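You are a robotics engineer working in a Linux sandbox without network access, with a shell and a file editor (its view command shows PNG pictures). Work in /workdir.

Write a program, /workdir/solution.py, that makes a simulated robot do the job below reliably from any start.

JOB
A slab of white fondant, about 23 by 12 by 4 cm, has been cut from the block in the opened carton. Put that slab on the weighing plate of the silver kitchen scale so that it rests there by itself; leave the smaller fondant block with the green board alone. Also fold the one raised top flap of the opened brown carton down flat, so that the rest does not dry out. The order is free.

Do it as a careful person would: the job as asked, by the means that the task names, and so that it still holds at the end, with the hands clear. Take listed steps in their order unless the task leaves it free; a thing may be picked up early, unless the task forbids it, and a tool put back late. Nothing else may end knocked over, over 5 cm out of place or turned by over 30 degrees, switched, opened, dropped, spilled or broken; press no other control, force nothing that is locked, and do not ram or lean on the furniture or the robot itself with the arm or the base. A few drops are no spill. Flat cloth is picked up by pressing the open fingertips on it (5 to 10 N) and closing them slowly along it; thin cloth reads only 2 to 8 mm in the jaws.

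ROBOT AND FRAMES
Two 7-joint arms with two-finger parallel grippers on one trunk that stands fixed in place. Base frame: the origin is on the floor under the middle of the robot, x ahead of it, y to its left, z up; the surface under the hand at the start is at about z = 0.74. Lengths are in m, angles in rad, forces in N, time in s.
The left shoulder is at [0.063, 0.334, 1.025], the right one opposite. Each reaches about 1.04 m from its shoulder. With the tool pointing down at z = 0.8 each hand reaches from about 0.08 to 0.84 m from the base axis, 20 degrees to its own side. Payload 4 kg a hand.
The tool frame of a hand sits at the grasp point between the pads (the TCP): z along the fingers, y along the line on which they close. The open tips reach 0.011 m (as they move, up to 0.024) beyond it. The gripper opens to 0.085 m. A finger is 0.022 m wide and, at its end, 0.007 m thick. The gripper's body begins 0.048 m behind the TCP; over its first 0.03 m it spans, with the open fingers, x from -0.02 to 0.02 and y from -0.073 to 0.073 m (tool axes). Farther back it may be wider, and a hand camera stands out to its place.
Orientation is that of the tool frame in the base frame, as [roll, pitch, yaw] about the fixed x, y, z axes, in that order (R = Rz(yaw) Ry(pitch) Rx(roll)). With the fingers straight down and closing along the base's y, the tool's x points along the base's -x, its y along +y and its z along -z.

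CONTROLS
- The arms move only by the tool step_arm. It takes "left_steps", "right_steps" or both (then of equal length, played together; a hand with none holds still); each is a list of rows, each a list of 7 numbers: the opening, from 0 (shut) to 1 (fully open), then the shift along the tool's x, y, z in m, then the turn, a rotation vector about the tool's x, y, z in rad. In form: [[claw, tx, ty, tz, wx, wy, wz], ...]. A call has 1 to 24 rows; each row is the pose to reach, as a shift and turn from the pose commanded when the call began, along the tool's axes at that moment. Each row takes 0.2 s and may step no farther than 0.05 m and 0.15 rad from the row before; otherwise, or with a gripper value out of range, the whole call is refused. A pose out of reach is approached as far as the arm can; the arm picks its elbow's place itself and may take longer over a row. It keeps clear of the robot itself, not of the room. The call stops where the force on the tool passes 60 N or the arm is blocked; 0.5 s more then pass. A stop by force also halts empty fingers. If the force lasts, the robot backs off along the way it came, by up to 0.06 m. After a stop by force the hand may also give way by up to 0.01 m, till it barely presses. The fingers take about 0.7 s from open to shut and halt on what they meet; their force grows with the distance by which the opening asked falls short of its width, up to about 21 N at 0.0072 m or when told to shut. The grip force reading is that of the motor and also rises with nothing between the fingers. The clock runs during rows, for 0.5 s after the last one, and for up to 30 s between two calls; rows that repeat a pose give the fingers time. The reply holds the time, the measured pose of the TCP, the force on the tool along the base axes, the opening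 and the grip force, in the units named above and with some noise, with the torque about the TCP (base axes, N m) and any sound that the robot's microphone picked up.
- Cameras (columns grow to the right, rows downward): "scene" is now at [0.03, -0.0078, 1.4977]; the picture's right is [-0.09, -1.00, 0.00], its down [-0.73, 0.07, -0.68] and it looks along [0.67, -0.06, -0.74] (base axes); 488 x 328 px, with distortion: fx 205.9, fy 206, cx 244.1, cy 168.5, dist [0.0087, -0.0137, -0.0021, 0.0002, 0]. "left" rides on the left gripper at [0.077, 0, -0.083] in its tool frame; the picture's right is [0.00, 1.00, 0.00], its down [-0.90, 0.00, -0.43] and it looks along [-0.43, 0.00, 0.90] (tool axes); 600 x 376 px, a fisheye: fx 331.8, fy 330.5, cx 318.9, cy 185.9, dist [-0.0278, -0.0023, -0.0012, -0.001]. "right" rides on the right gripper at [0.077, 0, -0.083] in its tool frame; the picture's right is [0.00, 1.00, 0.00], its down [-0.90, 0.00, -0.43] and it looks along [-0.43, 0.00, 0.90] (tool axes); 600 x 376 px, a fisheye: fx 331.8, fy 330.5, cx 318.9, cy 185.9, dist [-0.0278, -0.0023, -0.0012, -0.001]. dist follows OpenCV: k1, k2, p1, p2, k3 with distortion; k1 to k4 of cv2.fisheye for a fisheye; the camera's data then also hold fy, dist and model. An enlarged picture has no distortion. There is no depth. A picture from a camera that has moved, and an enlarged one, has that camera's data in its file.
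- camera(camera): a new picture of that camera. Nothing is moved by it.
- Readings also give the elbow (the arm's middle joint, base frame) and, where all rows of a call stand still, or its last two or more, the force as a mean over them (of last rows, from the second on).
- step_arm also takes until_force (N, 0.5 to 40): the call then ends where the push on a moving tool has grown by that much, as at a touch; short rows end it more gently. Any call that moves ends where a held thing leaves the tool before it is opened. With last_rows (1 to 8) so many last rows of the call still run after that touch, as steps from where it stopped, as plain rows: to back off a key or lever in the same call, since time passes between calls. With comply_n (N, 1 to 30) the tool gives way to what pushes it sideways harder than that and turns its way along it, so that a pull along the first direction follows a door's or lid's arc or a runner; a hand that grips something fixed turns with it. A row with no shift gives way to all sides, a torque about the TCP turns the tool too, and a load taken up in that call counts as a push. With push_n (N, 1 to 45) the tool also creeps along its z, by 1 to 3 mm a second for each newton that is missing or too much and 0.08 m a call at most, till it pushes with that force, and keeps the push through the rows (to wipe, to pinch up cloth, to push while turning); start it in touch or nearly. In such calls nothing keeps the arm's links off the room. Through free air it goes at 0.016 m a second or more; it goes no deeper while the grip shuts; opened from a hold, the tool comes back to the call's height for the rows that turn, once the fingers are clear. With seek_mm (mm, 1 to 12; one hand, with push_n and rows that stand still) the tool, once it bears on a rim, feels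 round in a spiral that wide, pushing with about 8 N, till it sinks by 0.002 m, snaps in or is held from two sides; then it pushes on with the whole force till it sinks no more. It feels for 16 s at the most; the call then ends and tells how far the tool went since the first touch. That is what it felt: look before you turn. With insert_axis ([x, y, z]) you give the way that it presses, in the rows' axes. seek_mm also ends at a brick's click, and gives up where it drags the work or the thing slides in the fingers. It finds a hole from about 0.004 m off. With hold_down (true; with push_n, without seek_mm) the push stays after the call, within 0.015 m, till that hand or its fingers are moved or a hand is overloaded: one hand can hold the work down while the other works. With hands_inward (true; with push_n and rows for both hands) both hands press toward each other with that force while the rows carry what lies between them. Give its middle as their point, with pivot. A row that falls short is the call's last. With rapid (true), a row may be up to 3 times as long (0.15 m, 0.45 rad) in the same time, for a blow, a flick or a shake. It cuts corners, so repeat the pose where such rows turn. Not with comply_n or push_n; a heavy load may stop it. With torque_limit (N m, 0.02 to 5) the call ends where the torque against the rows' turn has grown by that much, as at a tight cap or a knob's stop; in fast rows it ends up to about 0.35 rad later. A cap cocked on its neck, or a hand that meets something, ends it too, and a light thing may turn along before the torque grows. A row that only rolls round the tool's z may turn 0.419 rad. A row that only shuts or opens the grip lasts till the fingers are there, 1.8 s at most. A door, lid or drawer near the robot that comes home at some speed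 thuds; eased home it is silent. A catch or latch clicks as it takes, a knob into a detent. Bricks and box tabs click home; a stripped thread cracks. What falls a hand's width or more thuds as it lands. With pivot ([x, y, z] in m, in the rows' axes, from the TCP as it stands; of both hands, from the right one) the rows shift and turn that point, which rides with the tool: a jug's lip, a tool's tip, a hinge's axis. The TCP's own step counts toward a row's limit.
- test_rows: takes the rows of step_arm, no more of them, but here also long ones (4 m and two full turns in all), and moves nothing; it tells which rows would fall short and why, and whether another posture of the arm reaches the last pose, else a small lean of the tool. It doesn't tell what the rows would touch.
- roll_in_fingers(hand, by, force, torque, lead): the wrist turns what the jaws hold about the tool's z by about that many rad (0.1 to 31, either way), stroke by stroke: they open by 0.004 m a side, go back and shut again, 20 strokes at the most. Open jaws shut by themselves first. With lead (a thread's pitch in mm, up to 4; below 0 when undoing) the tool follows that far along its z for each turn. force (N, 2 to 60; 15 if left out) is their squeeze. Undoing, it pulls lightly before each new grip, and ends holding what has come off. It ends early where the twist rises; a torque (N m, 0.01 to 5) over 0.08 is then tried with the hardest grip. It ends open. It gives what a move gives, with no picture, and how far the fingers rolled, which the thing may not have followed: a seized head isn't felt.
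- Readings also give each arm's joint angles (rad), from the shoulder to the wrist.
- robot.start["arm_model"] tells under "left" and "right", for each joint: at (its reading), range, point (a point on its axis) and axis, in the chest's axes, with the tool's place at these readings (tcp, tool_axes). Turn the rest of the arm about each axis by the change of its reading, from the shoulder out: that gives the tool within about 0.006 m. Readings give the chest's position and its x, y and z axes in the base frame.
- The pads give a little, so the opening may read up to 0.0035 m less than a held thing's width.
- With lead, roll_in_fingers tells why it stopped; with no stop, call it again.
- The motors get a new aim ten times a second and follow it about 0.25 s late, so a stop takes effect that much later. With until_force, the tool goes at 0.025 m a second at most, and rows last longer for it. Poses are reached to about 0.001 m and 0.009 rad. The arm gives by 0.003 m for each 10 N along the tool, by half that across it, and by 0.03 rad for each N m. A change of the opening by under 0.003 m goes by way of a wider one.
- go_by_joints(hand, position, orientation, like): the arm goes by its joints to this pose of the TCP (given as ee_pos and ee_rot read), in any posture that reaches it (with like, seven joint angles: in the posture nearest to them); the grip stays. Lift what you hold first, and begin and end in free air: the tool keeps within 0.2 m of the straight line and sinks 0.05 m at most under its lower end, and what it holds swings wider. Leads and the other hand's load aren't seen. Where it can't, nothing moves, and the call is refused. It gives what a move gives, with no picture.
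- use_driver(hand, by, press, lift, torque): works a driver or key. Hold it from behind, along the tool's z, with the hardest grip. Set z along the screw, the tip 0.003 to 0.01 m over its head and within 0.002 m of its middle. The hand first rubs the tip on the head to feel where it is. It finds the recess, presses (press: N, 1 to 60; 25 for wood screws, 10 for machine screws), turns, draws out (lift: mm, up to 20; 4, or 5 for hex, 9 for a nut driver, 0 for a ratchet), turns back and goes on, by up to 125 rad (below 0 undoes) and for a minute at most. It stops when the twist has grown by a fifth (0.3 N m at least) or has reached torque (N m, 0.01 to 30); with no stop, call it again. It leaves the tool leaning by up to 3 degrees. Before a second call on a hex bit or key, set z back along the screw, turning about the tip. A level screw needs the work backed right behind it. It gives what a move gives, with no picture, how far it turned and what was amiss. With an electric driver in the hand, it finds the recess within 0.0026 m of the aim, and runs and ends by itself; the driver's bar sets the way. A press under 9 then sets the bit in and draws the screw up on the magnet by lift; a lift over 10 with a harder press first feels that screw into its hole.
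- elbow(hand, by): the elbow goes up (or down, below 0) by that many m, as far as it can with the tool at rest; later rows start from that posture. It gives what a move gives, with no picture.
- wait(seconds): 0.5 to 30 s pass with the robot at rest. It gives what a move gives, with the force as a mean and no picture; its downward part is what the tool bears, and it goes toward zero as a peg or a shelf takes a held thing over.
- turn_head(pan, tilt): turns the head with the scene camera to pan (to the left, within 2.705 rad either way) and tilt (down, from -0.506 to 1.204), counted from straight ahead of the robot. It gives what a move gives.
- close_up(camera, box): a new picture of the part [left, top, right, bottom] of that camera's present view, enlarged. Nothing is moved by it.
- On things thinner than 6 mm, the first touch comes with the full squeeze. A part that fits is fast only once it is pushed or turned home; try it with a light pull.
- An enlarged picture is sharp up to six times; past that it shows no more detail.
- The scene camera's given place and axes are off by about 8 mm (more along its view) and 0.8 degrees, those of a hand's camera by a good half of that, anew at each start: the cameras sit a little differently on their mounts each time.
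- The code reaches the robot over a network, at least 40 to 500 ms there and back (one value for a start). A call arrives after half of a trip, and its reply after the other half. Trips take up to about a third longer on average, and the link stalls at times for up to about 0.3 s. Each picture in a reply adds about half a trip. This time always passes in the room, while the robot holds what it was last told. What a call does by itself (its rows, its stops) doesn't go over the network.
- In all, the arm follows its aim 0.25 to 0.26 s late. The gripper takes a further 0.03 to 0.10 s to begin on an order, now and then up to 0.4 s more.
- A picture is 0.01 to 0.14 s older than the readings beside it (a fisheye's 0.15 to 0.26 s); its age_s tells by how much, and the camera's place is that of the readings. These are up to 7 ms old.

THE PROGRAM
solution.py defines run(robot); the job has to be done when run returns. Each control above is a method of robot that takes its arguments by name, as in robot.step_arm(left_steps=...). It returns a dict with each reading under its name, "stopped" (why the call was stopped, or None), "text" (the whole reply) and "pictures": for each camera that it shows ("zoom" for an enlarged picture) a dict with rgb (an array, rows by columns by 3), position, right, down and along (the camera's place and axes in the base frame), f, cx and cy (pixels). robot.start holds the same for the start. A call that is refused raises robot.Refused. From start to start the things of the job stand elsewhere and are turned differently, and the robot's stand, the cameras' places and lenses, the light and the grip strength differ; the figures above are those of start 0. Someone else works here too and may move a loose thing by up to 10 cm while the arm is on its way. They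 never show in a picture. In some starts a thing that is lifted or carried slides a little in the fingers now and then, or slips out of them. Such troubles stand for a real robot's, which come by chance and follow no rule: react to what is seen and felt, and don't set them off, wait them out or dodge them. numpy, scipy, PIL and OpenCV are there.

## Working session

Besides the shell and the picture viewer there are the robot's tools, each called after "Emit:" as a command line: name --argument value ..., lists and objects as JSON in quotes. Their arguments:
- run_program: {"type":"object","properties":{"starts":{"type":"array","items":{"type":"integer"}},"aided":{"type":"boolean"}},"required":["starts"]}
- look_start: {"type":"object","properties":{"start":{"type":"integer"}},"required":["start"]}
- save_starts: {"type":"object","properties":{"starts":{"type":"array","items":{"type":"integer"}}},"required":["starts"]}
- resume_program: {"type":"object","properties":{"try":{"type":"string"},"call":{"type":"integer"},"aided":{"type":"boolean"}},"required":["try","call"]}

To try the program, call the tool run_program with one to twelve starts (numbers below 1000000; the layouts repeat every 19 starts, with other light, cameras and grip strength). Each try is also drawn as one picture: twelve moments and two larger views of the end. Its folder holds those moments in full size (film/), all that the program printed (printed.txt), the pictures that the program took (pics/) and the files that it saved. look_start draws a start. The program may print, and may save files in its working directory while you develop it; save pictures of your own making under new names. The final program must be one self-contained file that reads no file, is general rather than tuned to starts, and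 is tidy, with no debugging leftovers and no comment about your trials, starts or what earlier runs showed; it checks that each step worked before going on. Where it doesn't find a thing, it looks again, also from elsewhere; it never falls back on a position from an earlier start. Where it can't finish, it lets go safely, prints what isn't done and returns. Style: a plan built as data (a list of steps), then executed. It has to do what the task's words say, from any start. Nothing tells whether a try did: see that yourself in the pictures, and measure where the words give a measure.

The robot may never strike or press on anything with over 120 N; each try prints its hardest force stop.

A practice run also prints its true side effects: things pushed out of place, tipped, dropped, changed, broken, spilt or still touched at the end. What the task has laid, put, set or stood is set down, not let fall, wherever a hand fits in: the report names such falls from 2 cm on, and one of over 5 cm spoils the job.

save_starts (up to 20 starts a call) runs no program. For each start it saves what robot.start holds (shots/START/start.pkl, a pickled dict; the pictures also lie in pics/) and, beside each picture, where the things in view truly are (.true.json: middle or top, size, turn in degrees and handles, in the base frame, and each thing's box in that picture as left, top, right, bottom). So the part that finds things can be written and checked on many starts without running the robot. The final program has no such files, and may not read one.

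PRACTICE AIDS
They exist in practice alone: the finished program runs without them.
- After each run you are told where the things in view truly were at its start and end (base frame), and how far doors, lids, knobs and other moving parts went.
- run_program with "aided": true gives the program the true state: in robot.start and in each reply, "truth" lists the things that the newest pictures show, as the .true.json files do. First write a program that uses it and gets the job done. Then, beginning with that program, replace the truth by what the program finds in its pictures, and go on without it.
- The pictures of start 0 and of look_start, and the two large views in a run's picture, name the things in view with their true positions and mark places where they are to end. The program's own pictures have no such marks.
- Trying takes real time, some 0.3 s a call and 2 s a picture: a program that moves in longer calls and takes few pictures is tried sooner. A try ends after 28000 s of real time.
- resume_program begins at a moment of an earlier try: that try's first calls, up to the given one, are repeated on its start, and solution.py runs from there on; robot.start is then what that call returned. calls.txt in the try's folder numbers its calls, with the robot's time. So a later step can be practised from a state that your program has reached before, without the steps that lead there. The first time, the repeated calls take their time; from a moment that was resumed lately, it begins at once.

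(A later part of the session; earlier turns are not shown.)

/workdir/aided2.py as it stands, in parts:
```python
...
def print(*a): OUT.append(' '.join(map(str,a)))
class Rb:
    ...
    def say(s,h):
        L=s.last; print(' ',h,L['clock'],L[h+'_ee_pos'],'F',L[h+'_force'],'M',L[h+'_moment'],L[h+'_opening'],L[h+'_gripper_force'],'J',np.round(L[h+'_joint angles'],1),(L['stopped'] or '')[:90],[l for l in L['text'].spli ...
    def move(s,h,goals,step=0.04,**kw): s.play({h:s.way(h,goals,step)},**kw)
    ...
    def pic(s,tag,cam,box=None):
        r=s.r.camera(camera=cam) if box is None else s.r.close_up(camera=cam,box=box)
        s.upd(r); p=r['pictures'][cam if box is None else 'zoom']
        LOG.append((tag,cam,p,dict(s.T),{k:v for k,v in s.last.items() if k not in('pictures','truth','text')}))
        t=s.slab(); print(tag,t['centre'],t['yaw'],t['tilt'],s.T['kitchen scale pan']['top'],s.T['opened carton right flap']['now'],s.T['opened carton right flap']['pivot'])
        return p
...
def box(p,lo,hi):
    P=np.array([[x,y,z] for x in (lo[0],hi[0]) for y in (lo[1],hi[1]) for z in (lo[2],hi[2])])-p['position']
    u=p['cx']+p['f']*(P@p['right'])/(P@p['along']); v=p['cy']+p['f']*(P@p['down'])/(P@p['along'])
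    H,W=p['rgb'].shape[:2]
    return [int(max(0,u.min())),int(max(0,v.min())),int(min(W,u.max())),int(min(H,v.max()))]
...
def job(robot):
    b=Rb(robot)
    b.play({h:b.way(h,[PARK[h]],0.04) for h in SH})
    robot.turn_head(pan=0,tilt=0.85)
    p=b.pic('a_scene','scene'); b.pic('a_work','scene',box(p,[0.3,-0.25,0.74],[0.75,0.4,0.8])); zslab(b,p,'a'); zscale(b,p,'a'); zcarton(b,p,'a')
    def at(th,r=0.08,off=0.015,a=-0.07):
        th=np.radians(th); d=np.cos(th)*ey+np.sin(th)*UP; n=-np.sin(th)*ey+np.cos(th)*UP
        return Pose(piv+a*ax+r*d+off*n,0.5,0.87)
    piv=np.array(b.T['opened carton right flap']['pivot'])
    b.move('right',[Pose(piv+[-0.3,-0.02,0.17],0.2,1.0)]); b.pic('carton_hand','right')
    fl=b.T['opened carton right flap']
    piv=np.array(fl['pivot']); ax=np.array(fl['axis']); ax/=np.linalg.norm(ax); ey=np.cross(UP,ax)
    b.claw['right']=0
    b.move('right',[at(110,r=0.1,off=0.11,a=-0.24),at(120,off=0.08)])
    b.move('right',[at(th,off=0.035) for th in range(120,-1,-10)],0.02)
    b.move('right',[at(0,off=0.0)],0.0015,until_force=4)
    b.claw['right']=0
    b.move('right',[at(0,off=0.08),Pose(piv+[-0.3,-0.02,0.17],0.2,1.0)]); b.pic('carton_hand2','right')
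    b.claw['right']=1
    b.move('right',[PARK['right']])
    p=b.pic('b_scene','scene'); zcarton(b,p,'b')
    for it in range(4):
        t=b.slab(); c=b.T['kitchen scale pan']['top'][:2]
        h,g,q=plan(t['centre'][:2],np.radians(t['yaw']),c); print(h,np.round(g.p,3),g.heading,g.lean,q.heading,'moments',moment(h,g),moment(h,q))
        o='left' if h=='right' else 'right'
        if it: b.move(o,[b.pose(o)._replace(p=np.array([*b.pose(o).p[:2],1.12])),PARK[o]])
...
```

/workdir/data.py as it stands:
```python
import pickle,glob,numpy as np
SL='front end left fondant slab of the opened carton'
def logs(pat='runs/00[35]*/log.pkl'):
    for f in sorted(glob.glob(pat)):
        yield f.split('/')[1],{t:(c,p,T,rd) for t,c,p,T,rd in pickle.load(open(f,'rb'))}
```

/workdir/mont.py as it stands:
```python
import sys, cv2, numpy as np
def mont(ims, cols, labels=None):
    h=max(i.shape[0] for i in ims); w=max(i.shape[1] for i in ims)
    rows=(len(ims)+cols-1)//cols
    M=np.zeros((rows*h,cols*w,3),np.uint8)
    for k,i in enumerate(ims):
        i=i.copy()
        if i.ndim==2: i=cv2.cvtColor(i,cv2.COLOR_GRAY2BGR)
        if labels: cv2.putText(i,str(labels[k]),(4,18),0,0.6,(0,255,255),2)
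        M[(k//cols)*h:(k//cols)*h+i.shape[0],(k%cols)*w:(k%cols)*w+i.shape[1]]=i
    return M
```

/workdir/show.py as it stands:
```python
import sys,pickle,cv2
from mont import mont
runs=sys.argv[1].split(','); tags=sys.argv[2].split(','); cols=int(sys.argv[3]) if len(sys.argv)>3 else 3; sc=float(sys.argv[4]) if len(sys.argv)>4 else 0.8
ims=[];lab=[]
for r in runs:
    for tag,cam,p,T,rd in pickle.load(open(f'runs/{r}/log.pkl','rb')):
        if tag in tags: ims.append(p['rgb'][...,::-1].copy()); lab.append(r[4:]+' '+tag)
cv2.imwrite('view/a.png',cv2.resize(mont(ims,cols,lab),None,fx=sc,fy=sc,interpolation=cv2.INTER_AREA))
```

View /workdir/view/a.png

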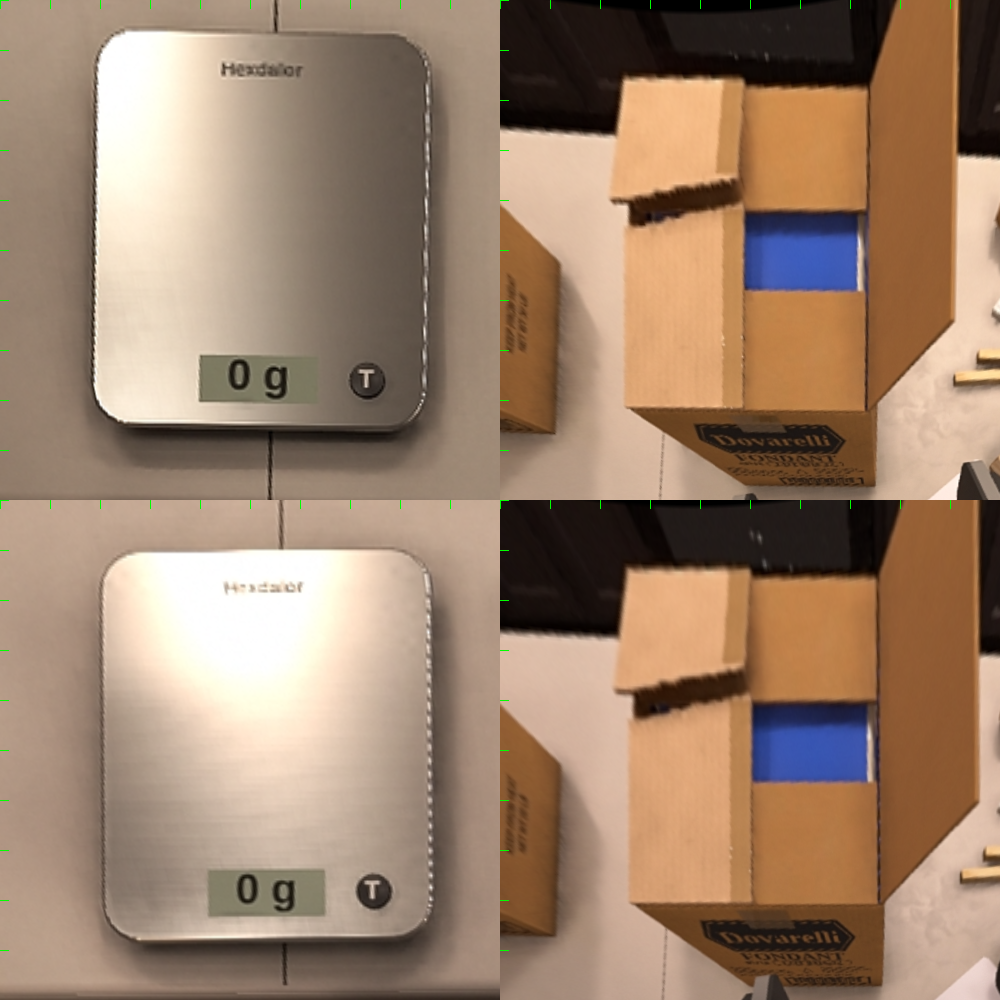

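```bash
cd /workdir; cat > vis.py <<'E'
from collections import namedtuple
from itertools import combinations, product

import cv2
import numpy as np

TABLE_Z = 0.74
SLAB = np.array([0.116, 0.044, 0.226])
SCALE = np.array([0.200, 0.170, 0.018])
CARTON = np.array([0.322, 0.247, 0.247])
FLAP_WIDTH = 0.118
UP = np.array([0.0, 0.0, 1.0])

Place = namedtuple("Place", "xy z yaw score")


def ramp(value, low, high):
    return np.clip((value - low) / (high - low), 0.0, 1.0)


def project(pic, points):
    """Pixel columns and rows of base-frame points."""
    d = np.asarray(points, np.float32) - np.asarray(pic["position"], np.float32)
    x, y, z = (d @ np.asarray(pic[axis], np.float32) for axis in ("right", "down", "along"))
    k = [float(c) for c in pic.get("dist", np.zeros(5))]
    if pic.get("model") == "fisheye":
        r = np.hypot(x, y) + 1e-9
        t = np.minimum(np.arctan2(r, z), 1.4)
        t2 = t * t
        s = t * (1 + t2 * (k[0] + t2 * (k[1] + t2 * (k[2] + t2 * k[3])))) / r
        x, y = x * s, y * s
    else:
        x, y = x / np.maximum(z, 1e-3), y / np.maximum(z, 1e-3)
        r2 = np.minimum(x * x + y * y, 2.5)
        s = 1 + r2 * (k[0] + r2 * (k[1] + r2 * k[4]))
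        x, y = (x * s + 2 * k[2] * x * y + k[3] * (r2 + 2 * x * x),
                y * s + 2 * k[3] * x * y + k[2] * (r2 + 2 * y * y))
    return float(pic["f"]) * x + float(pic["cx"]), float(pic.get("fy", pic["f"])) * y + float(pic["cy"])


class Shape:
    """A thing as sample points on its edges and coloured faces, about the middle of its foot."""

    def __init__(self):
        self.edges = np.zeros((0, 4, 3), np.float32)
        self.patches = []

    def line(self, a, b, count, faces=(UP, UP)):
        a, b = np.array(a, float), np.array(b, float)
        along = (b - a) / np.linalg.norm(b - a)
        rows = [[a + (b - a) * (i + 0.5) / count, along, *faces] for i in range(count)]
        self.edges = np.concatenate([self.edges, np.array(rows, np.float32)])

    def outline(self, corners, spacing):
        for a, b in zip(corners, np.roll(corners, 1, axis=0)):
            self.line(a, b, max(1, round(np.linalg.norm(np.subtract(a, b)) / spacing)))

    def box(self, size, counts):
        middle, axes = UP * size[2] / 2, np.eye(3)
        for i, j in combinations(range(3), 2):
            k = 3 - i - j
            for a, b in product((-1, 1), repeat=2):
                faces = (a * axes[i], b * axes[j])
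                mid = middle + (faces[0] + faces[1]) * size / 2
                self.line(mid - axes[k] * size / 2, mid + axes[k] * size / 2, counts[k], faces)

    def patch(self, cue, weight, points, normals=UP):
        points = np.array(points, np.float32).reshape(-1, 3)
        self.patches.append((cue, weight, points, np.broadcast_to(normals, points.shape).astype(np.float32)))

    def walls(self, cue, weight, size):
        points, normals = [], []
        for n in np.array([[1, 0, 0], [-1, 0, 0], [0, 1, 0], [0, -1, 0]]):
            for side, height in product((-0.3, 0.3), (0.2, 0.5, 0.8)):
                points.append((n / 2 + side * np.cross(UP, n) + height * UP) * size)
                normals.append(n)
        self.patch(cue, weight, points, np.array(normals))


def grid(xs, ys, z):
    return [(x, y, z) for x in xs for y in ys]


def rectangle(x0, x1, y0, y1, z):
    return np.array([(x0, y0, z), (x1, y0, z), (x1, y1, z), (x0, y1, z)])


def slab_shape(size=SLAB):
    shape = Shape()
    shape.box(size, (7, 4, 7))
    shape.walls("fondant", 0.3, size)
    shape.patch("white", 0.3, grid(np.linspace(-0.4, 0.4, 5) * size[0], (-0.3 * size[1], 0.3 * size[1]), size[2]))
    return shape


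def scale_shape():
    """The display and the tare button are on the scale's -x side."""
    shape = Shape()
    (x, y), z, r = SCALE[:2] / 2, SCALE[2], 0.017
    shape.outline(np.array([(x - r, y, z), (x, y - r, z), (x, r - y, z), (x - r, -y, z),
                            (r - x, -y, z), (-x, r - y, z), (-x, y - r, z), (r - x, y, z)]), 0.02)
    shape.outline(rectangle(-0.0865, -0.063, -0.03, 0.03, z), 0.015)
    ring = np.array([(np.cos(a), np.sin(a), 0) for a in np.arange(8) * np.pi / 4])
    shape.outline([-0.076, -0.054, z] + 0.0095 * ring, 0.01)
    shape.patch("dark", 0.15, [-0.076, -0.054, z] + 0.006 * ring[::2])
    shape.patch("green", 0.15, grid((-0.08, -0.07), (-0.024, 0.024), z))
    shape.patch("coloured", -0.4, grid((-0.04, 0.02, 0.07), (-0.05, 0.0, 0.05), z))
    return shape


def flap_corners(angle):
    """Hinge ends and free corners of the flap, which is hinged on the carton's -y side."""
    hinge = np.array([0.0, -CARTON[1] / 2 + 0.002, CARTON[2]])
    half = np.array([CARTON[0] / 2 - 0.002, 0.0, 0.0])
    out = FLAP_WIDTH * np.array([0.0, np.cos(angle), np.sin(angle)])
    return np.array([hinge - half, hinge - half + out, hinge + half + out, hinge + half])


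def carton_shape():
    shape = Shape()
    shape.box(CARTON, (8, 8, 6))
    shape.walls("card", 0.2, CARTON)
    shape.patch("card", 0.2, grid((-0.14, -0.09, 0.09, 0.14), (-0.09, -0.03, 0.03, 0.09), CARTON[2]))
    shape.patch("blue", 0.2, grid((-0.015, 0.015), (-0.02, -0.05, -0.08), CARTON[2]))
    return shape


class View:
    """A picture as maps of edge direction and of colour cues, relative to the table's colour."""

    def __init__(self, pic):
        self.pic = pic
        rgb = cv2.GaussianBlur(np.asarray(pic["rgb"], np.float32), (0, 0), 0.9)
        log = np.log(rgb + 12)
        light, yellow, red = log.mean(axis=2), log[..., 1] - log[..., 2], log[..., 0] - log[..., 1]
        table = (light > np.median(light)) & (np.abs(yellow - 0.1) < 0.25) & (np.abs(red - 0.08) < 0.17)
        if table.sum() < 100:
            table[:] = True
        light, yellow, red = (m - np.median(m[table]) for m in (light, yellow, red))
        tensor = np.zeros((3, *light.shape), np.float32)
        for channel in (light, 3 * yellow, 3 * red):
            gx, gy = (cv2.Scharr(channel, cv2.CV_32F, *d) / 32 for d in ((1, 0), (0, 1)))
            tensor += (gx * gx - gy * gy, 2 * gx * gy, gx * gx + gy * gy)
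        peak = cv2.dilate(tensor[2], np.ones((3, 3), np.uint8))
        lit = ramp(light, -1.3, -0.9)
        fondant = ramp(yellow - red, 0.02, 0.055) * ramp(red, 0.09, 0.05) * ramp(yellow, 0.28, 0.2) * lit
        self.maps = {
            "edge": np.dstack(tensor[:2] / (peak + 0.018**2)),
            "fondant": fondant,
            "white": np.maximum(fondant, ramp(light, 0.15, 0.3) * ramp(red, 0.06, 0.03)),
            "card": ramp(red, 0.1, 0.16) * ramp(yellow, 0.12, 0.22),
            "blue": ramp(yellow, -0.25, -0.45),
            "green": ramp(red, -0.04, -0.1) * lit,
            "dark": ramp(light - cv2.GaussianBlur(light, (0, 0), 9), -0.15, -0.45),
            "coloured": ramp(np.hypot(yellow, red), 0.2, 0.3),
        }
        self.blurred = {}

    def sample(self, name, blur, u, v):
        if (name, blur) not in self.blurred:
            image = self.maps[name].astype(np.float32)
            self.blurred[name, blur] = cv2.GaussianBlur(image, (0, 0), blur) if blur else image
        return cv2.remap(self.blurred[name, blur], u, v, cv2.INTER_LINEAR)

    def scores(self, shape, poses, blur=0.0):
        """How well the shape matches at each pose (x, y, z, yaw)."""
        if len(poses) > 4000:
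            return np.concatenate([self.scores(shape, poses[i:i + 4000], blur) for i in range(0, len(poses), 4000)])
        poses = np.asarray(poses, np.float32)
        turn = np.zeros((len(poses), 3, 3), np.float32)
        turn[:, 0, 0] = turn[:, 1, 1] = np.cos(poses[:, 3])
        turn[:, 0, 1] = np.sin(poses[:, 3])
        turn[:, 1, 0] = -turn[:, 0, 1]
        turn[:, 2, 2] = 1
        eye = np.einsum("kij,kj->ki", turn, np.asarray(self.pic["position"], np.float32) - poses[:, :3])

        def pixels(points):
            return project(self.pic, points @ turn + poses[:, None, :3])

        def facing(points, normals):
            return eye @ normals.T > (points * normals).sum(axis=1)

        def mean(values, seen):
            return (values * seen).sum(axis=1) / (seen.sum(axis=1) + 1e-6)

        points, along, face_a, face_b = shape.edges.transpose(1, 0, 2)
        u, v = pixels(points)
        du, dv = np.subtract(pixels(points + 0.002 * along), (u, v))
        edge = self.sample("edge", blur, u, v)
        match = (edge[..., 0] * (dv * dv - du * du) - edge[..., 1] * 2 * du * dv) / (du * du + dv * dv + 1e-6)
        total = mean(match, facing(points, face_a) | facing(points, face_b)) * (1 + 0.5 * blur)
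        for cue, weight, points, normals in shape.patches:
            total += weight * mean(self.sample(cue, blur, *pixels(points)), facing(points, normals))
        return total

    def find(self, shape, middle, half, yaws, z=TABLE_Z, step=0.008):
        """Best place of the shape within half (x, y) of middle: a coarse grid, then hill climbing."""
        xs, ys = (m + np.arange(-h, h + step / 2, step) for m, h in zip(middle, half))
        poses = np.stack(np.meshgrid(xs, ys, [z], yaws, indexing="ij"), axis=-1).reshape(-1, 4)
        reach = np.linalg.norm(np.append(middle, z + shape.edges[:, 0, 2].max()) - self.pic["position"])
        blur = round(float(np.clip(0.5 * step * self.pic["f"] / reach, 1, 8)), 1)
        coarse = self.scores(shape, poses, blur)
        found = []
        for _ in range(12):
            best = poses[coarse.argmax()]
            coarse[(np.abs(poses - best) < (2.5 * step, 2.5 * step, 1, 0.3)).all(axis=1)] = -9
            found.append(self.climb(shape, best, step, blur))
        return max(found, key=lambda place: place.score)

    def climb(self, shape, pose, step, blur):
        """The height is left a little free, as the camera's place is not exact."""
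        moves = np.array(list(product((0, -1, 1), repeat=4))) * (1, 1, 1, 12)
        z = pose[2]
        for fraction in (0.5, 0.25, 0.125, 0.06):
            for _ in range(8):
                near = pose + moves * step * fraction
                scores = self.scores(shape, near, round(blur * fraction, 1) if fraction > 0.2 else 0.0)
                scores -= 0.03 * ((near[:, 2] - z) / 0.01) ** 2
                pose = near[scores.argmax()]
                if scores.argmax() == 0:
                    break
        return Place(pose[:2], pose[2], pose[3], float(scores.max()))
E
cat > ev.py <<'E'
from data import *; from vis import *; import time,sys
def wrap(a,per): return (a+per/2)%per-per/2
def err(pl,c,yaw,per): return '%5.1f %5.1f %5.1f %5.1f s=%.2f'%(*((pl.xy-c[:2])*1000),(pl.z-0.74)*1000,np.degrees(wrap(pl.yaw-yaw,per)),pl.score)
SS,SC,CA=slab_shape(),scale_shape(),carton_shape()
for n,L in logs():
    t0=time.time(); o=n[9:].ljust(3)
    for tag in ('a_work','high','hover'):
        c,p,T,rd=L[tag]; v=View(p); t=T[SL]
        if tag=='a_work': pl=v.find(SS,(0.5,0.05),(0.25,0.35),np.arange(12)*np.pi/12,step=0.01)
        else: pl=v.find(SS,np.array(t['centre'][:2])+0.013,(0.12,0.12),np.arange(18)*np.pi/18,step=0.008)
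        o+=' | '+err(pl,np.array(t['centre']),np.radians(t['yaw']),np.pi)
    print(o,'%.1fs'%(time.time()-t0))
print('scale')
for n,L in logs():
    t0=time.time(); o=n[9:].ljust(3)
    for tag in ('a_work','high','over_zscale'):
        if tag not in L: continue
        c,p,T,rd=L[tag]; v=View(p); c=np.array(T['kitchen scale pan']['top'])-[0.018,0,0]
        if tag=='a_work': pl=v.find(SC,(0.5,0.1),(0.25,0.3),np.arange(36)*np.pi/18,step=0.012)
        else: pl=v.find(SC,c[:2]+0.013,(0.12,0.12),np.arange(-4,5)*np.pi/18,step=0.008)
        o+=' | '+err(pl,c,0,2*np.pi)
    print(o,'%.1fs'%(time.time()-t0))
print('carton')
for n,L in logs():
    t0=time.time(); o=n[9:].ljust(3)
    for tag in ('a_scene','a_zcarton','carton_hand','carton_hand2'):
        c,p,T,rd=L[tag]; v=View(p); c=np.array(T['opened carton right flap']['pivot'])+[-0.006,0.122,0]
        if tag=='a_scene': pl=v.find(CA,(0.85,0.0),(0.25,0.5),np.arange(-4,5)*np.pi/18,step=0.015)
        else: pl=v.find(CA,c[:2]+0.013,(0.12,0.12),np.arange(-4,5)*np.pi/30,step=0.012)
        o+=' | '+err(pl,c,0.052,2*np.pi)
    print(o,'%.1fs'%(time.time()-t0))
E
python3 ev.py
```

```text
0   | -13.7   5.0  -1.3  -1.1 s=1.05 |   3.0   1.5  -8.0  -0.6 s=1.22 |   1.5   3.0  -6.0  -0.2 s=0.94 1.9s
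4   |  -7.4 -16.6 -10.6   0.5 s=1.19 |   0.5  -3.5 -18.0   0.6 s=1.04 |  -3.5  -2.0 -11.0   1.0 s=0.95 1.8s
1   |   8.3  -7.0 -11.2  -2.4 s=0.88 |  -2.5  -3.5 -14.5  -0.7 s=1.32 |  -5.5   3.0  -8.5  -0.2 s=0.97 1.7s
10  |   8.8   3.5  -9.3   0.7 s=1.12 |  -6.0  -2.0 -17.0   0.2 s=0.92 |  -8.5   5.0 -10.0   0.2 s=1.03 2.0s
12  |   5.4 -11.5  -9.3  -1.0 s=1.26 |   0.5   1.5  -0.5  -0.4 s=1.36 |   6.0  -2.5  -2.0  -0.3 s=1.02 2.0s
13  |   2.2  15.9 -17.5   1.0 s=0.85 |   6.0  -3.0 -11.5   0.9 s=0.95 |   3.0   2.5 -11.6   0.6 s=0.92 1.7s
14  |   7.3   4.9 -10.6  -0.9 s=1.03 |   2.5  -5.5 -13.4   0.1 s=1.11 |  -1.0  -1.5  -5.5  -0.0 s=1.03 2.0s
2   |  12.2  -6.3 -22.4  -1.1 s=0.85 |   1.5  -2.0  -7.4   0.2 s=1.14 |  -1.0  -2.5  -8.5  -0.2 s=1.05 2.6s
3   |   8.5  -4.5 -11.8  -3.3 s=0.71 |   4.0  -2.5 -10.5  -1.6 s=0.96 |   1.5   2.5  -9.0  -0.6 s=0.96 1.9s
5   |  17.8   9.3  -0.6   0.7 s=0.97 |   0.0   2.5  -4.0   1.6 s=1.20 |  -2.5   6.5   0.4   0.4 s=1.02 2.2s
6   |   7.2  -1.2  -7.5   0.7 s=0.77 |   3.5  -5.6  -6.1  -0.7 s=1.07 |   2.5  -3.5  -5.0  -0.3 s=0.86 2.0s
7   |   0.2 -13.4  -1.9  -0.3 s=0.85 |   1.5  -0.5  -0.0   0.7 s=0.89 |   5.5   1.5  -2.5  -0.2 s=0.81 2.0s
8   |   6.1  -4.4  -8.8  -0.1 s=0.72 |   1.5  -8.0  -4.5  -0.4 s=0.86 |   3.0  -3.5  -5.0  -0.4 s=0.92 2.3s
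9   |   8.4  -3.4 -15.6  -0.3 s=1.02 |   1.5  -7.0  -7.0  -0.4 s=0.84 |  -1.0   0.0  -5.5  -0.4 s=0.92 2.1s
scale
0   |  -2.0   5.0  -6.0  -0.7 s=0.96 |   4.0   2.5   4.5   0.4 s=0.81 1.6s
4   |  -7.1 -19.8  -4.4  -0.7 s=0.88 |  -0.5  -4.5  -4.0   0.4 s=0.98 1.7s
1   |  13.4  -5.0  -5.9  -0.7 s=0.88 |  -0.5   1.5  -4.5  -0.4 s=0.82 |  69.0  40.0   2.8  28.3 s=0.19 2.5s
10  |   3.5   5.3  -3.1   0.5 s=0.93 |  -4.0   3.0  -6.0  -1.0 s=0.85 |   2.5   5.0  -2.0   0.7 s=0.78 2.0s
12  |   3.5 -13.5 -11.2   0.8 s=0.82 |  -0.5   6.0   3.0  -0.1 s=0.83 |  -1.0 -15.0  -5.0   0.3 s=0.64 2.4s
13  | -10.5  17.0  -3.0   0.3 s=0.88 |   3.0  -0.5  -7.5   0.4 s=0.83 |  -8.5  17.5  -7.0  -0.3 s=0.71 1.9s
14  |   8.8   8.0  -0.1  -0.5 s=0.96 |  -2.0  -1.0   2.0  -0.4 s=0.79 | -23.5 125.0   2.4   0.4 s=0.18 2.1s
2   |   2.0  -2.3 -10.5   0.5 s=0.92 |   1.0   2.0  -1.5  -0.6 s=0.85 |  -3.0  -4.0  -3.0   0.4 s=0.73 1.8s
3   |   2.5  -5.5  -3.0   1.3 s=0.87 |   4.0  -1.0  -5.0  -0.6 s=0.81 |   1.5  -9.0   1.5   0.0 s=0.72 2.3s
5   |  16.5   8.0   0.8   0.5 s=0.99 |  -4.5   2.0   0.0  -0.7 s=0.78 |  16.5   8.5  -0.5   1.0 s=0.78 1.9s
6   |   7.3  -3.7  -9.1   1.3 s=0.92 |   1.5   2.0   4.5  -0.7 s=0.77 |   7.0  -5.0  -7.5   0.7 s=0.76 2.2s
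7   |  -9.3 -15.0   6.1   0.4 s=0.86 |   4.5   0.5   5.0  -0.3 s=0.90 |  -8.0 -14.0   3.0   0.6 s=0.67 1.8s
8   |   6.7  -5.3  -8.2   0.0 s=0.92 |   3.0  -5.5  -0.5  -1.0 s=0.85 |   3.0  -6.5  -1.5   0.6 s=0.71 2.0s
9   |   0.4  -5.1  -8.9  -0.5 s=0.84 |  -1.5  -3.5   1.0  -0.7 s=0.81 |  -4.0  -4.5  -2.6   0.3 s=0.71 1.7s
carton
0   |  -0.5   5.4  -9.4  -0.4 s=1.12 |  -4.2   1.0  -7.6  -1.0 s=1.08 |  -1.2   4.0   1.5   0.5 s=1.06 |  -2.8  -2.0   8.2   1.0 s=0.77 2.4s
4   | -17.0 -19.8   2.8  -1.6 s=1.04 |  -5.0 -21.5  -9.0  -0.8 s=1.06 |  13.7   1.7   3.8   1.4 s=0.98 |  10.8  -0.5   3.7   1.0 s=0.76 2.6s
1   |  18.5 -11.1 -10.3  -1.1 s=1.11 |  12.2 -11.8  -4.5  -0.6 s=1.15 |   7.0   2.6  -1.5  -0.0 s=1.01 |   3.2   3.9   0.8   0.1 s=0.78 2.1s
10  |  13.8  11.8   0.1   1.2 s=1.15 |   7.0   8.5   3.8   0.8 s=1.12 |   2.5   3.2   9.8  -0.2 s=0.98 |   2.5   1.8  12.0  -0.4 s=0.65 1.8s
12  |   4.4  -8.0  -7.4   0.9 s=1.00 |   3.2 -12.4  -7.4  -0.4 s=1.01 |   0.2   4.7   6.1   1.0 s=1.02 |  -0.5   2.5   9.0   0.1 s=0.76 1.9s
13  |  -2.0  21.4 -12.2   0.2 s=1.05 |  -8.0  17.5  -6.0  -0.1 s=1.02 |   2.5   6.2  10.5   0.8 s=0.99 |   2.5   4.7   7.5  -0.0 s=0.70 2.2s
14  |  13.0   4.6  -1.9  -0.4 s=1.01 |   9.9   2.5  -1.4  -0.8 s=1.02 |   1.0   1.1   2.9  -0.2 s=1.03 |   0.3  -2.7   6.7   0.5 s=0.70 2.3s
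2   |   7.3   2.4 -10.3   1.5 s=1.06 |   7.8   0.2 -12.8   0.6 s=1.08 |  -3.5   3.3  -0.8  -0.0 s=1.06 |  -2.8   0.2   4.6   0.5 s=0.77 2.1s
3   |   1.7  -4.8   1.0  -0.4 s=1.16 |   5.5  -8.0  -3.0   0.2 s=1.11 |   4.7   0.2   0.8  -0.7 s=1.03 |   4.0  -0.6   3.8  -0.6 s=0.81 1.9s
5   |  29.9  13.9  -4.7   0.2 s=1.07 |  19.1  12.9   5.9   0.4 s=1.08 |  -4.2   4.7   0.7   0.2 s=1.03 |  -4.3  -0.5   7.5   1.1 s=0.69 2.1s
6   |  12.0   5.2  -7.5   1.6 s=1.12 |  10.0   4.0  -6.0   1.5 s=1.11 |   4.0 -10.3   5.2  -0.1 s=0.99 |   2.5 -11.0   9.0  -0.1 s=0.81 2.2s
7   |   3.6 -10.7   3.7   0.3 s=1.12 |  -9.5 -10.3  16.5   1.6 s=0.98 |   1.7  -1.3   4.5   0.6 s=1.06 |   0.9  -4.3   7.6  -0.4 s=0.76 1.8s
8   |   9.2  -1.3  -1.9   0.9 s=1.15 |   4.8  -2.7   1.5   0.7 s=1.12 |   4.8   6.3   0.7  -0.1 s=1.05 |   3.2   5.5   1.5   0.4 s=0.79 2.0s
9   |  -3.3  -3.5  -4.7  -1.0 s=1.02 |   1.0  -3.5  -9.0  -0.4 s=1.10 |   1.0  -2.7   3.0   0.1 s=1.00 |  -0.5  -7.2   7.5   0.1 s=0.69 1.7s
```

```bash
cd /workdir; python3 show.py 005_start1,005_start14,005_start12 lifted_zscale,over_zscale,over 3 0.6; python3 - <<'E'
import re,glob,numpy as np
for f in sorted(glob.glob('runs/005*/log.txt')):
    o=f[9:16]
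    for h in ('left','right'):
        J=np.array([[float(x) for x in re.search(r'J \[([^]]*)\]',l).group(1).split()] for l in open(f) if l.startswith('  '+h)])
        o+=f' {h} '+str(np.abs(J).max(0))+' j2min %.1f'%J[:,1].min()
    print(o)
from data import *; from vis import *
CA=carton_shape()
def flap(a):
    s=Shape(); c=flap_corners(a); 
    e=np.array([[0,0,1.],[0,0,-1.]])
    for i,n in ((0,6),(1,10),(2,6)): s.line(c[i],c[i+1],n,e)
    return s
A=np.radians(np.arange(0,151,2.5)); FL=[flap(a) for a in A]
for n,L in list(logs())[::2]:
    o=n[9:].ljust(3)
    for tag in ('a_zcarton','carton_hand','carton_hand2','b_zcarton'):
        c,p,T,rd=L[tag]; v=View(p); c=np.array(T['opened carton right flap']['pivot'])+[-0.006,0.122,0]
        pl=v.find(CA,c[:2]+0.013,(0.04,0.04),np.arange(-2,3)*np.pi/30,step=0.012)
        P=np.array([[*pl.xy,pl.z,pl.yaw]]); s=np.array([v.scores(f,P,2.0)[0] for f in FL])
        k=5+s[5:].argmax(); bl=Shape(); bl.edges=CA.edges; bl.patches=[('blue',1,*CA.patches[-1][2:])]; b0=Shape(); b0.edges=CA.edges
        o+=' | true %3.0f best>12: %5.1f %.2f s0=%.2f blue %.2f'%(T['opened carton right flap']['now'],np.degrees(A[k]),s[k],s[:3].max(),(v.scores(bl,P)-v.scores(b0,P))[0])
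    print(o)
E
```

```text
start1/ left [0.1 0.1 0.4 1.3 0.  1.8 1.7] j2min 0.1 right [3.  1.3 2.2 2.  1.6 2.  2. ] j2min -1.3
start10 left [2.1 0.8 2.  2.  0.8 1.8 1.7] j2min -0.8 right [0.7 0.8 1.3 1.9 0.6 1.8 1.8] j2min 0.0
start12 left [0.9 0.8 0.5 1.5 0.2 1.8 1.7] j2min 0.1 right [0.6 0.9 1.  1.9 0.7 1.8 1.7] j2min 0.0
start13 left [1.1 0.8 0.7 1.5 0.2 1.8 1.8] j2min 0.1 right [0.6 0.7 1.1 2.  0.8 1.8 1.8] j2min -0.0
start14 left [0.3 0.1 0.2 1.3 0.  1.8 1.7] j2min 0.1 right [1.7 1.2 2.3 2.  1.7 1.9 2.1] j2min -0.5
start2/ left [0.8 0.8 0.7 1.7 0.4 1.8 1.9] j2min 0.0 right [1.5 0.8 1.6 2.  0.7 1.8 1.7] j2min -0.3
start3/ left [0.  0.1 0.5 1.3 0.  1.8 1.7] j2min 0.1 right [1.5 0.9 1.6 2.  1.  1.8 1.7] j2min -0.3
start5/ left [0.  0.1 0.5 1.3 0.  1.8 1.7] j2min 0.1 right [0.8 1.  0.8 2.  0.7 1.8 1.7] j2min 0.0
start6/ left [1.9 0.8 2.  2.  0.8 1.9 1.8] j2min -0.8 right [1.4 0.8 1.5 2.  0.6 1.8 1.7] j2min -0.3
start7/ left [0.6 0.7 0.5 1.7 0.3 1.8 1.7] j2min 0.1 right [0.6 0.9 1.  1.9 0.7 1.8 1.7] j2min 0.0
start8/ left [2.7 0.9 2.  1.8 0.9 1.8 1.9] j2min -0.9 right [1.4 0.8 1.5 2.  0.6 1.8 1.7] j2min -0.3
start9/ left [0.  0.1 0.5 1.3 0.  1.8 1.7] j2min 0.1 right [1.1 0.9 0.6 1.9 1.  1.8 1.7] j2min 0.1
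0   | true 120 best>12: 120.0 0.79 s0=0.38 blue 1.00 | true 120 best>12: 122.5 0.53 s0=0.56 blue 1.00 | true  -0 best>12:  92.5 0.42 s0=0.65 blue 0.00 | true 120 best>12: 120.0 0.80 s0=0.38 blue 1.00
1   | true 120 best>12: 122.5 0.72 s0=0.41 blue 1.00 | true 120 best>12: 120.0 0.50 s0=0.51 blue 1.00 | true  -0 best>12:  95.0 0.37 s0=0.61 blue 0.00 | true  -0 best>12:  60.0 0.42 s0=0.59 blue 0.00
12  | true 120 best>12: 120.0 0.84 s0=0.37 blue 1.00 | true 120 best>12: 120.0 0.39 s0=0.54 blue 1.00 | true  -0 best>12:  92.5 0.40 s0=0.63 blue 0.00 | true  -0 best>12:  25.0 0.32 s0=0.68 blue 0.00
14  | true 120 best>12: 122.5 0.73 s0=0.48 blue 1.00 | true 120 best>12: 122.5 0.50 s0=0.58 blue 1.00 | true  -0 best>12:  90.0 0.42 s0=0.67 blue 0.00 | true  -0 best>12:  67.5 0.38 s0=0.57 blue 0.00
3   | true 120 best>12: 122.5 0.76 s0=0.46 blue 1.00 | true 120 best>12: 122.5 0.59 s0=0.61 blue 1.00 | true  -0 best>12:  92.5 0.34 s0=0.69 blue 0.00 | true  -0 best>12:  65.0 0.38 s0=0.70 blue 0.00
6   | true 120 best>12: 120.0 0.86 s0=0.40 blue 1.00 | true 120 best>12: 120.0 0.62 s0=0.51 blue 1.00 | true  -0 best>12:  90.0 0.44 s0=0.72 blue 0.00 | true  -0 best>12:  70.0 0.31 s0=0.68 blue 0.00
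8   | true 120 best>12: 120.0 0.85 s0=0.45 blue 1.00 | true 120 best>12: 122.5 0.55 s0=0.61 blue 1.00 | true  -0 best>12:  95.0 0.37 s0=0.65 blue 0.00 | true  -0 best>12:  70.0 0.34 s0=0.63 blue 0.00
```

View /workdir/view/a.png

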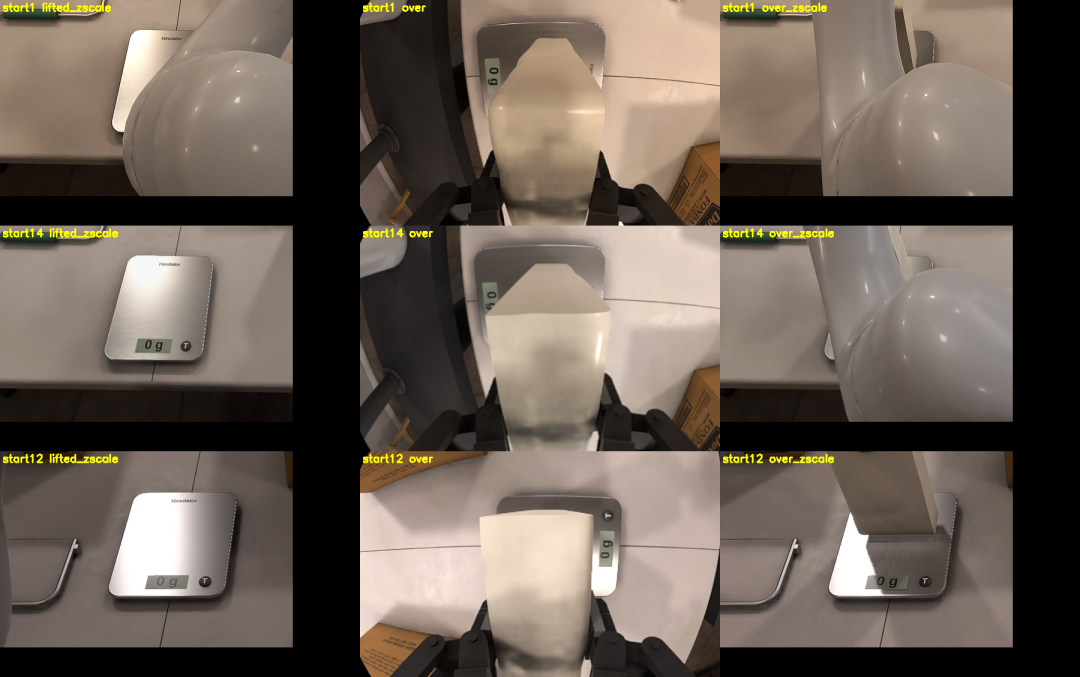

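```bash
cd /workdir; cat > ev2.py <<'E'
from data import *; from vis import *
D=[(View(L[tag][1]),L[tag][2][SL],tag,L[tag][3][L['hover'][0]+'_ee_rot']) for n,L in logs() for tag in ('a_zslab','hover')]
for size in ([.116,.044,.226],[.113,.042,.226],[.112,.041,.224],[.113,.040,.225],[.110,.042,.224]):
    S=slab_shape(np.array(size)); R={}
    for v,t,tag,r in D:
        pl=v.find(S,np.array(t['centre'][:2]),(0.024,0.024),np.radians(t['yaw']+np.arange(-1,2)*10))
        e=(pl.xy-t['centre'][:2])*1000
        if tag=='hover': a=r[2]; e=np.array([e@[np.cos(a),np.sin(a)],e@[-np.sin(a),np.cos(a)]])
        R.setdefault(tag,[]).append([*e,(pl.z-.74)*1000,pl.score])
    print(size,*[f'{k} mean {np.mean(x,0).round(2)} sd {np.std(x,0).round(1)[:3]} min {np.min(x,0)[3]:.2f}' for k,x in R.items()],sep='\n   ')
E
python3 ev2.py
```

```text
[0.116, 0.044, 0.226]
   a_zslab mean [ 2.31 -2.1  -7.84  0.86] sd [8.5 8.8 4.2] min 0.65
   hover mean [ 0.18  1.61 -6.36  0.96] sd [3.7 3.1 3.4] min 0.81
[0.113, 0.042, 0.226]
   a_zslab mean [ 0.09 -1.49 -4.62  0.92] sd [7.4 8.6 5.9] min 0.72
   hover mean [ 1.77  1.81 -2.54  0.95] sd [3.4 3.2 2.7] min 0.83
[0.112, 0.041, 0.224]
   a_zslab mean [-1.13 -1.25 -0.8   0.93] sd [7.9 8.8 5.8] min 0.69
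   hover mean [2.18 1.7  0.03 0.95] sd [3.4 3.5 4.7] min 0.80
[0.113, 0.04, 0.225]
   a_zslab mean [-2.52 -0.86 -0.33  0.93] sd [7.  8.6 4.9] min 0.67
   hover mean [ 1.79  1.65 -1.32  0.93] sd [3.5 3.8 5.5] min 0.74
[0.11, 0.042, 0.224]
   a_zslab mean [-3.53 -1.15  1.63  0.92] sd [8.5 8.9 3.3] min 0.69
   hover mean [3.18 1.38 1.92 0.98] sd [3.4 2.9 3.3] min 0.81
```

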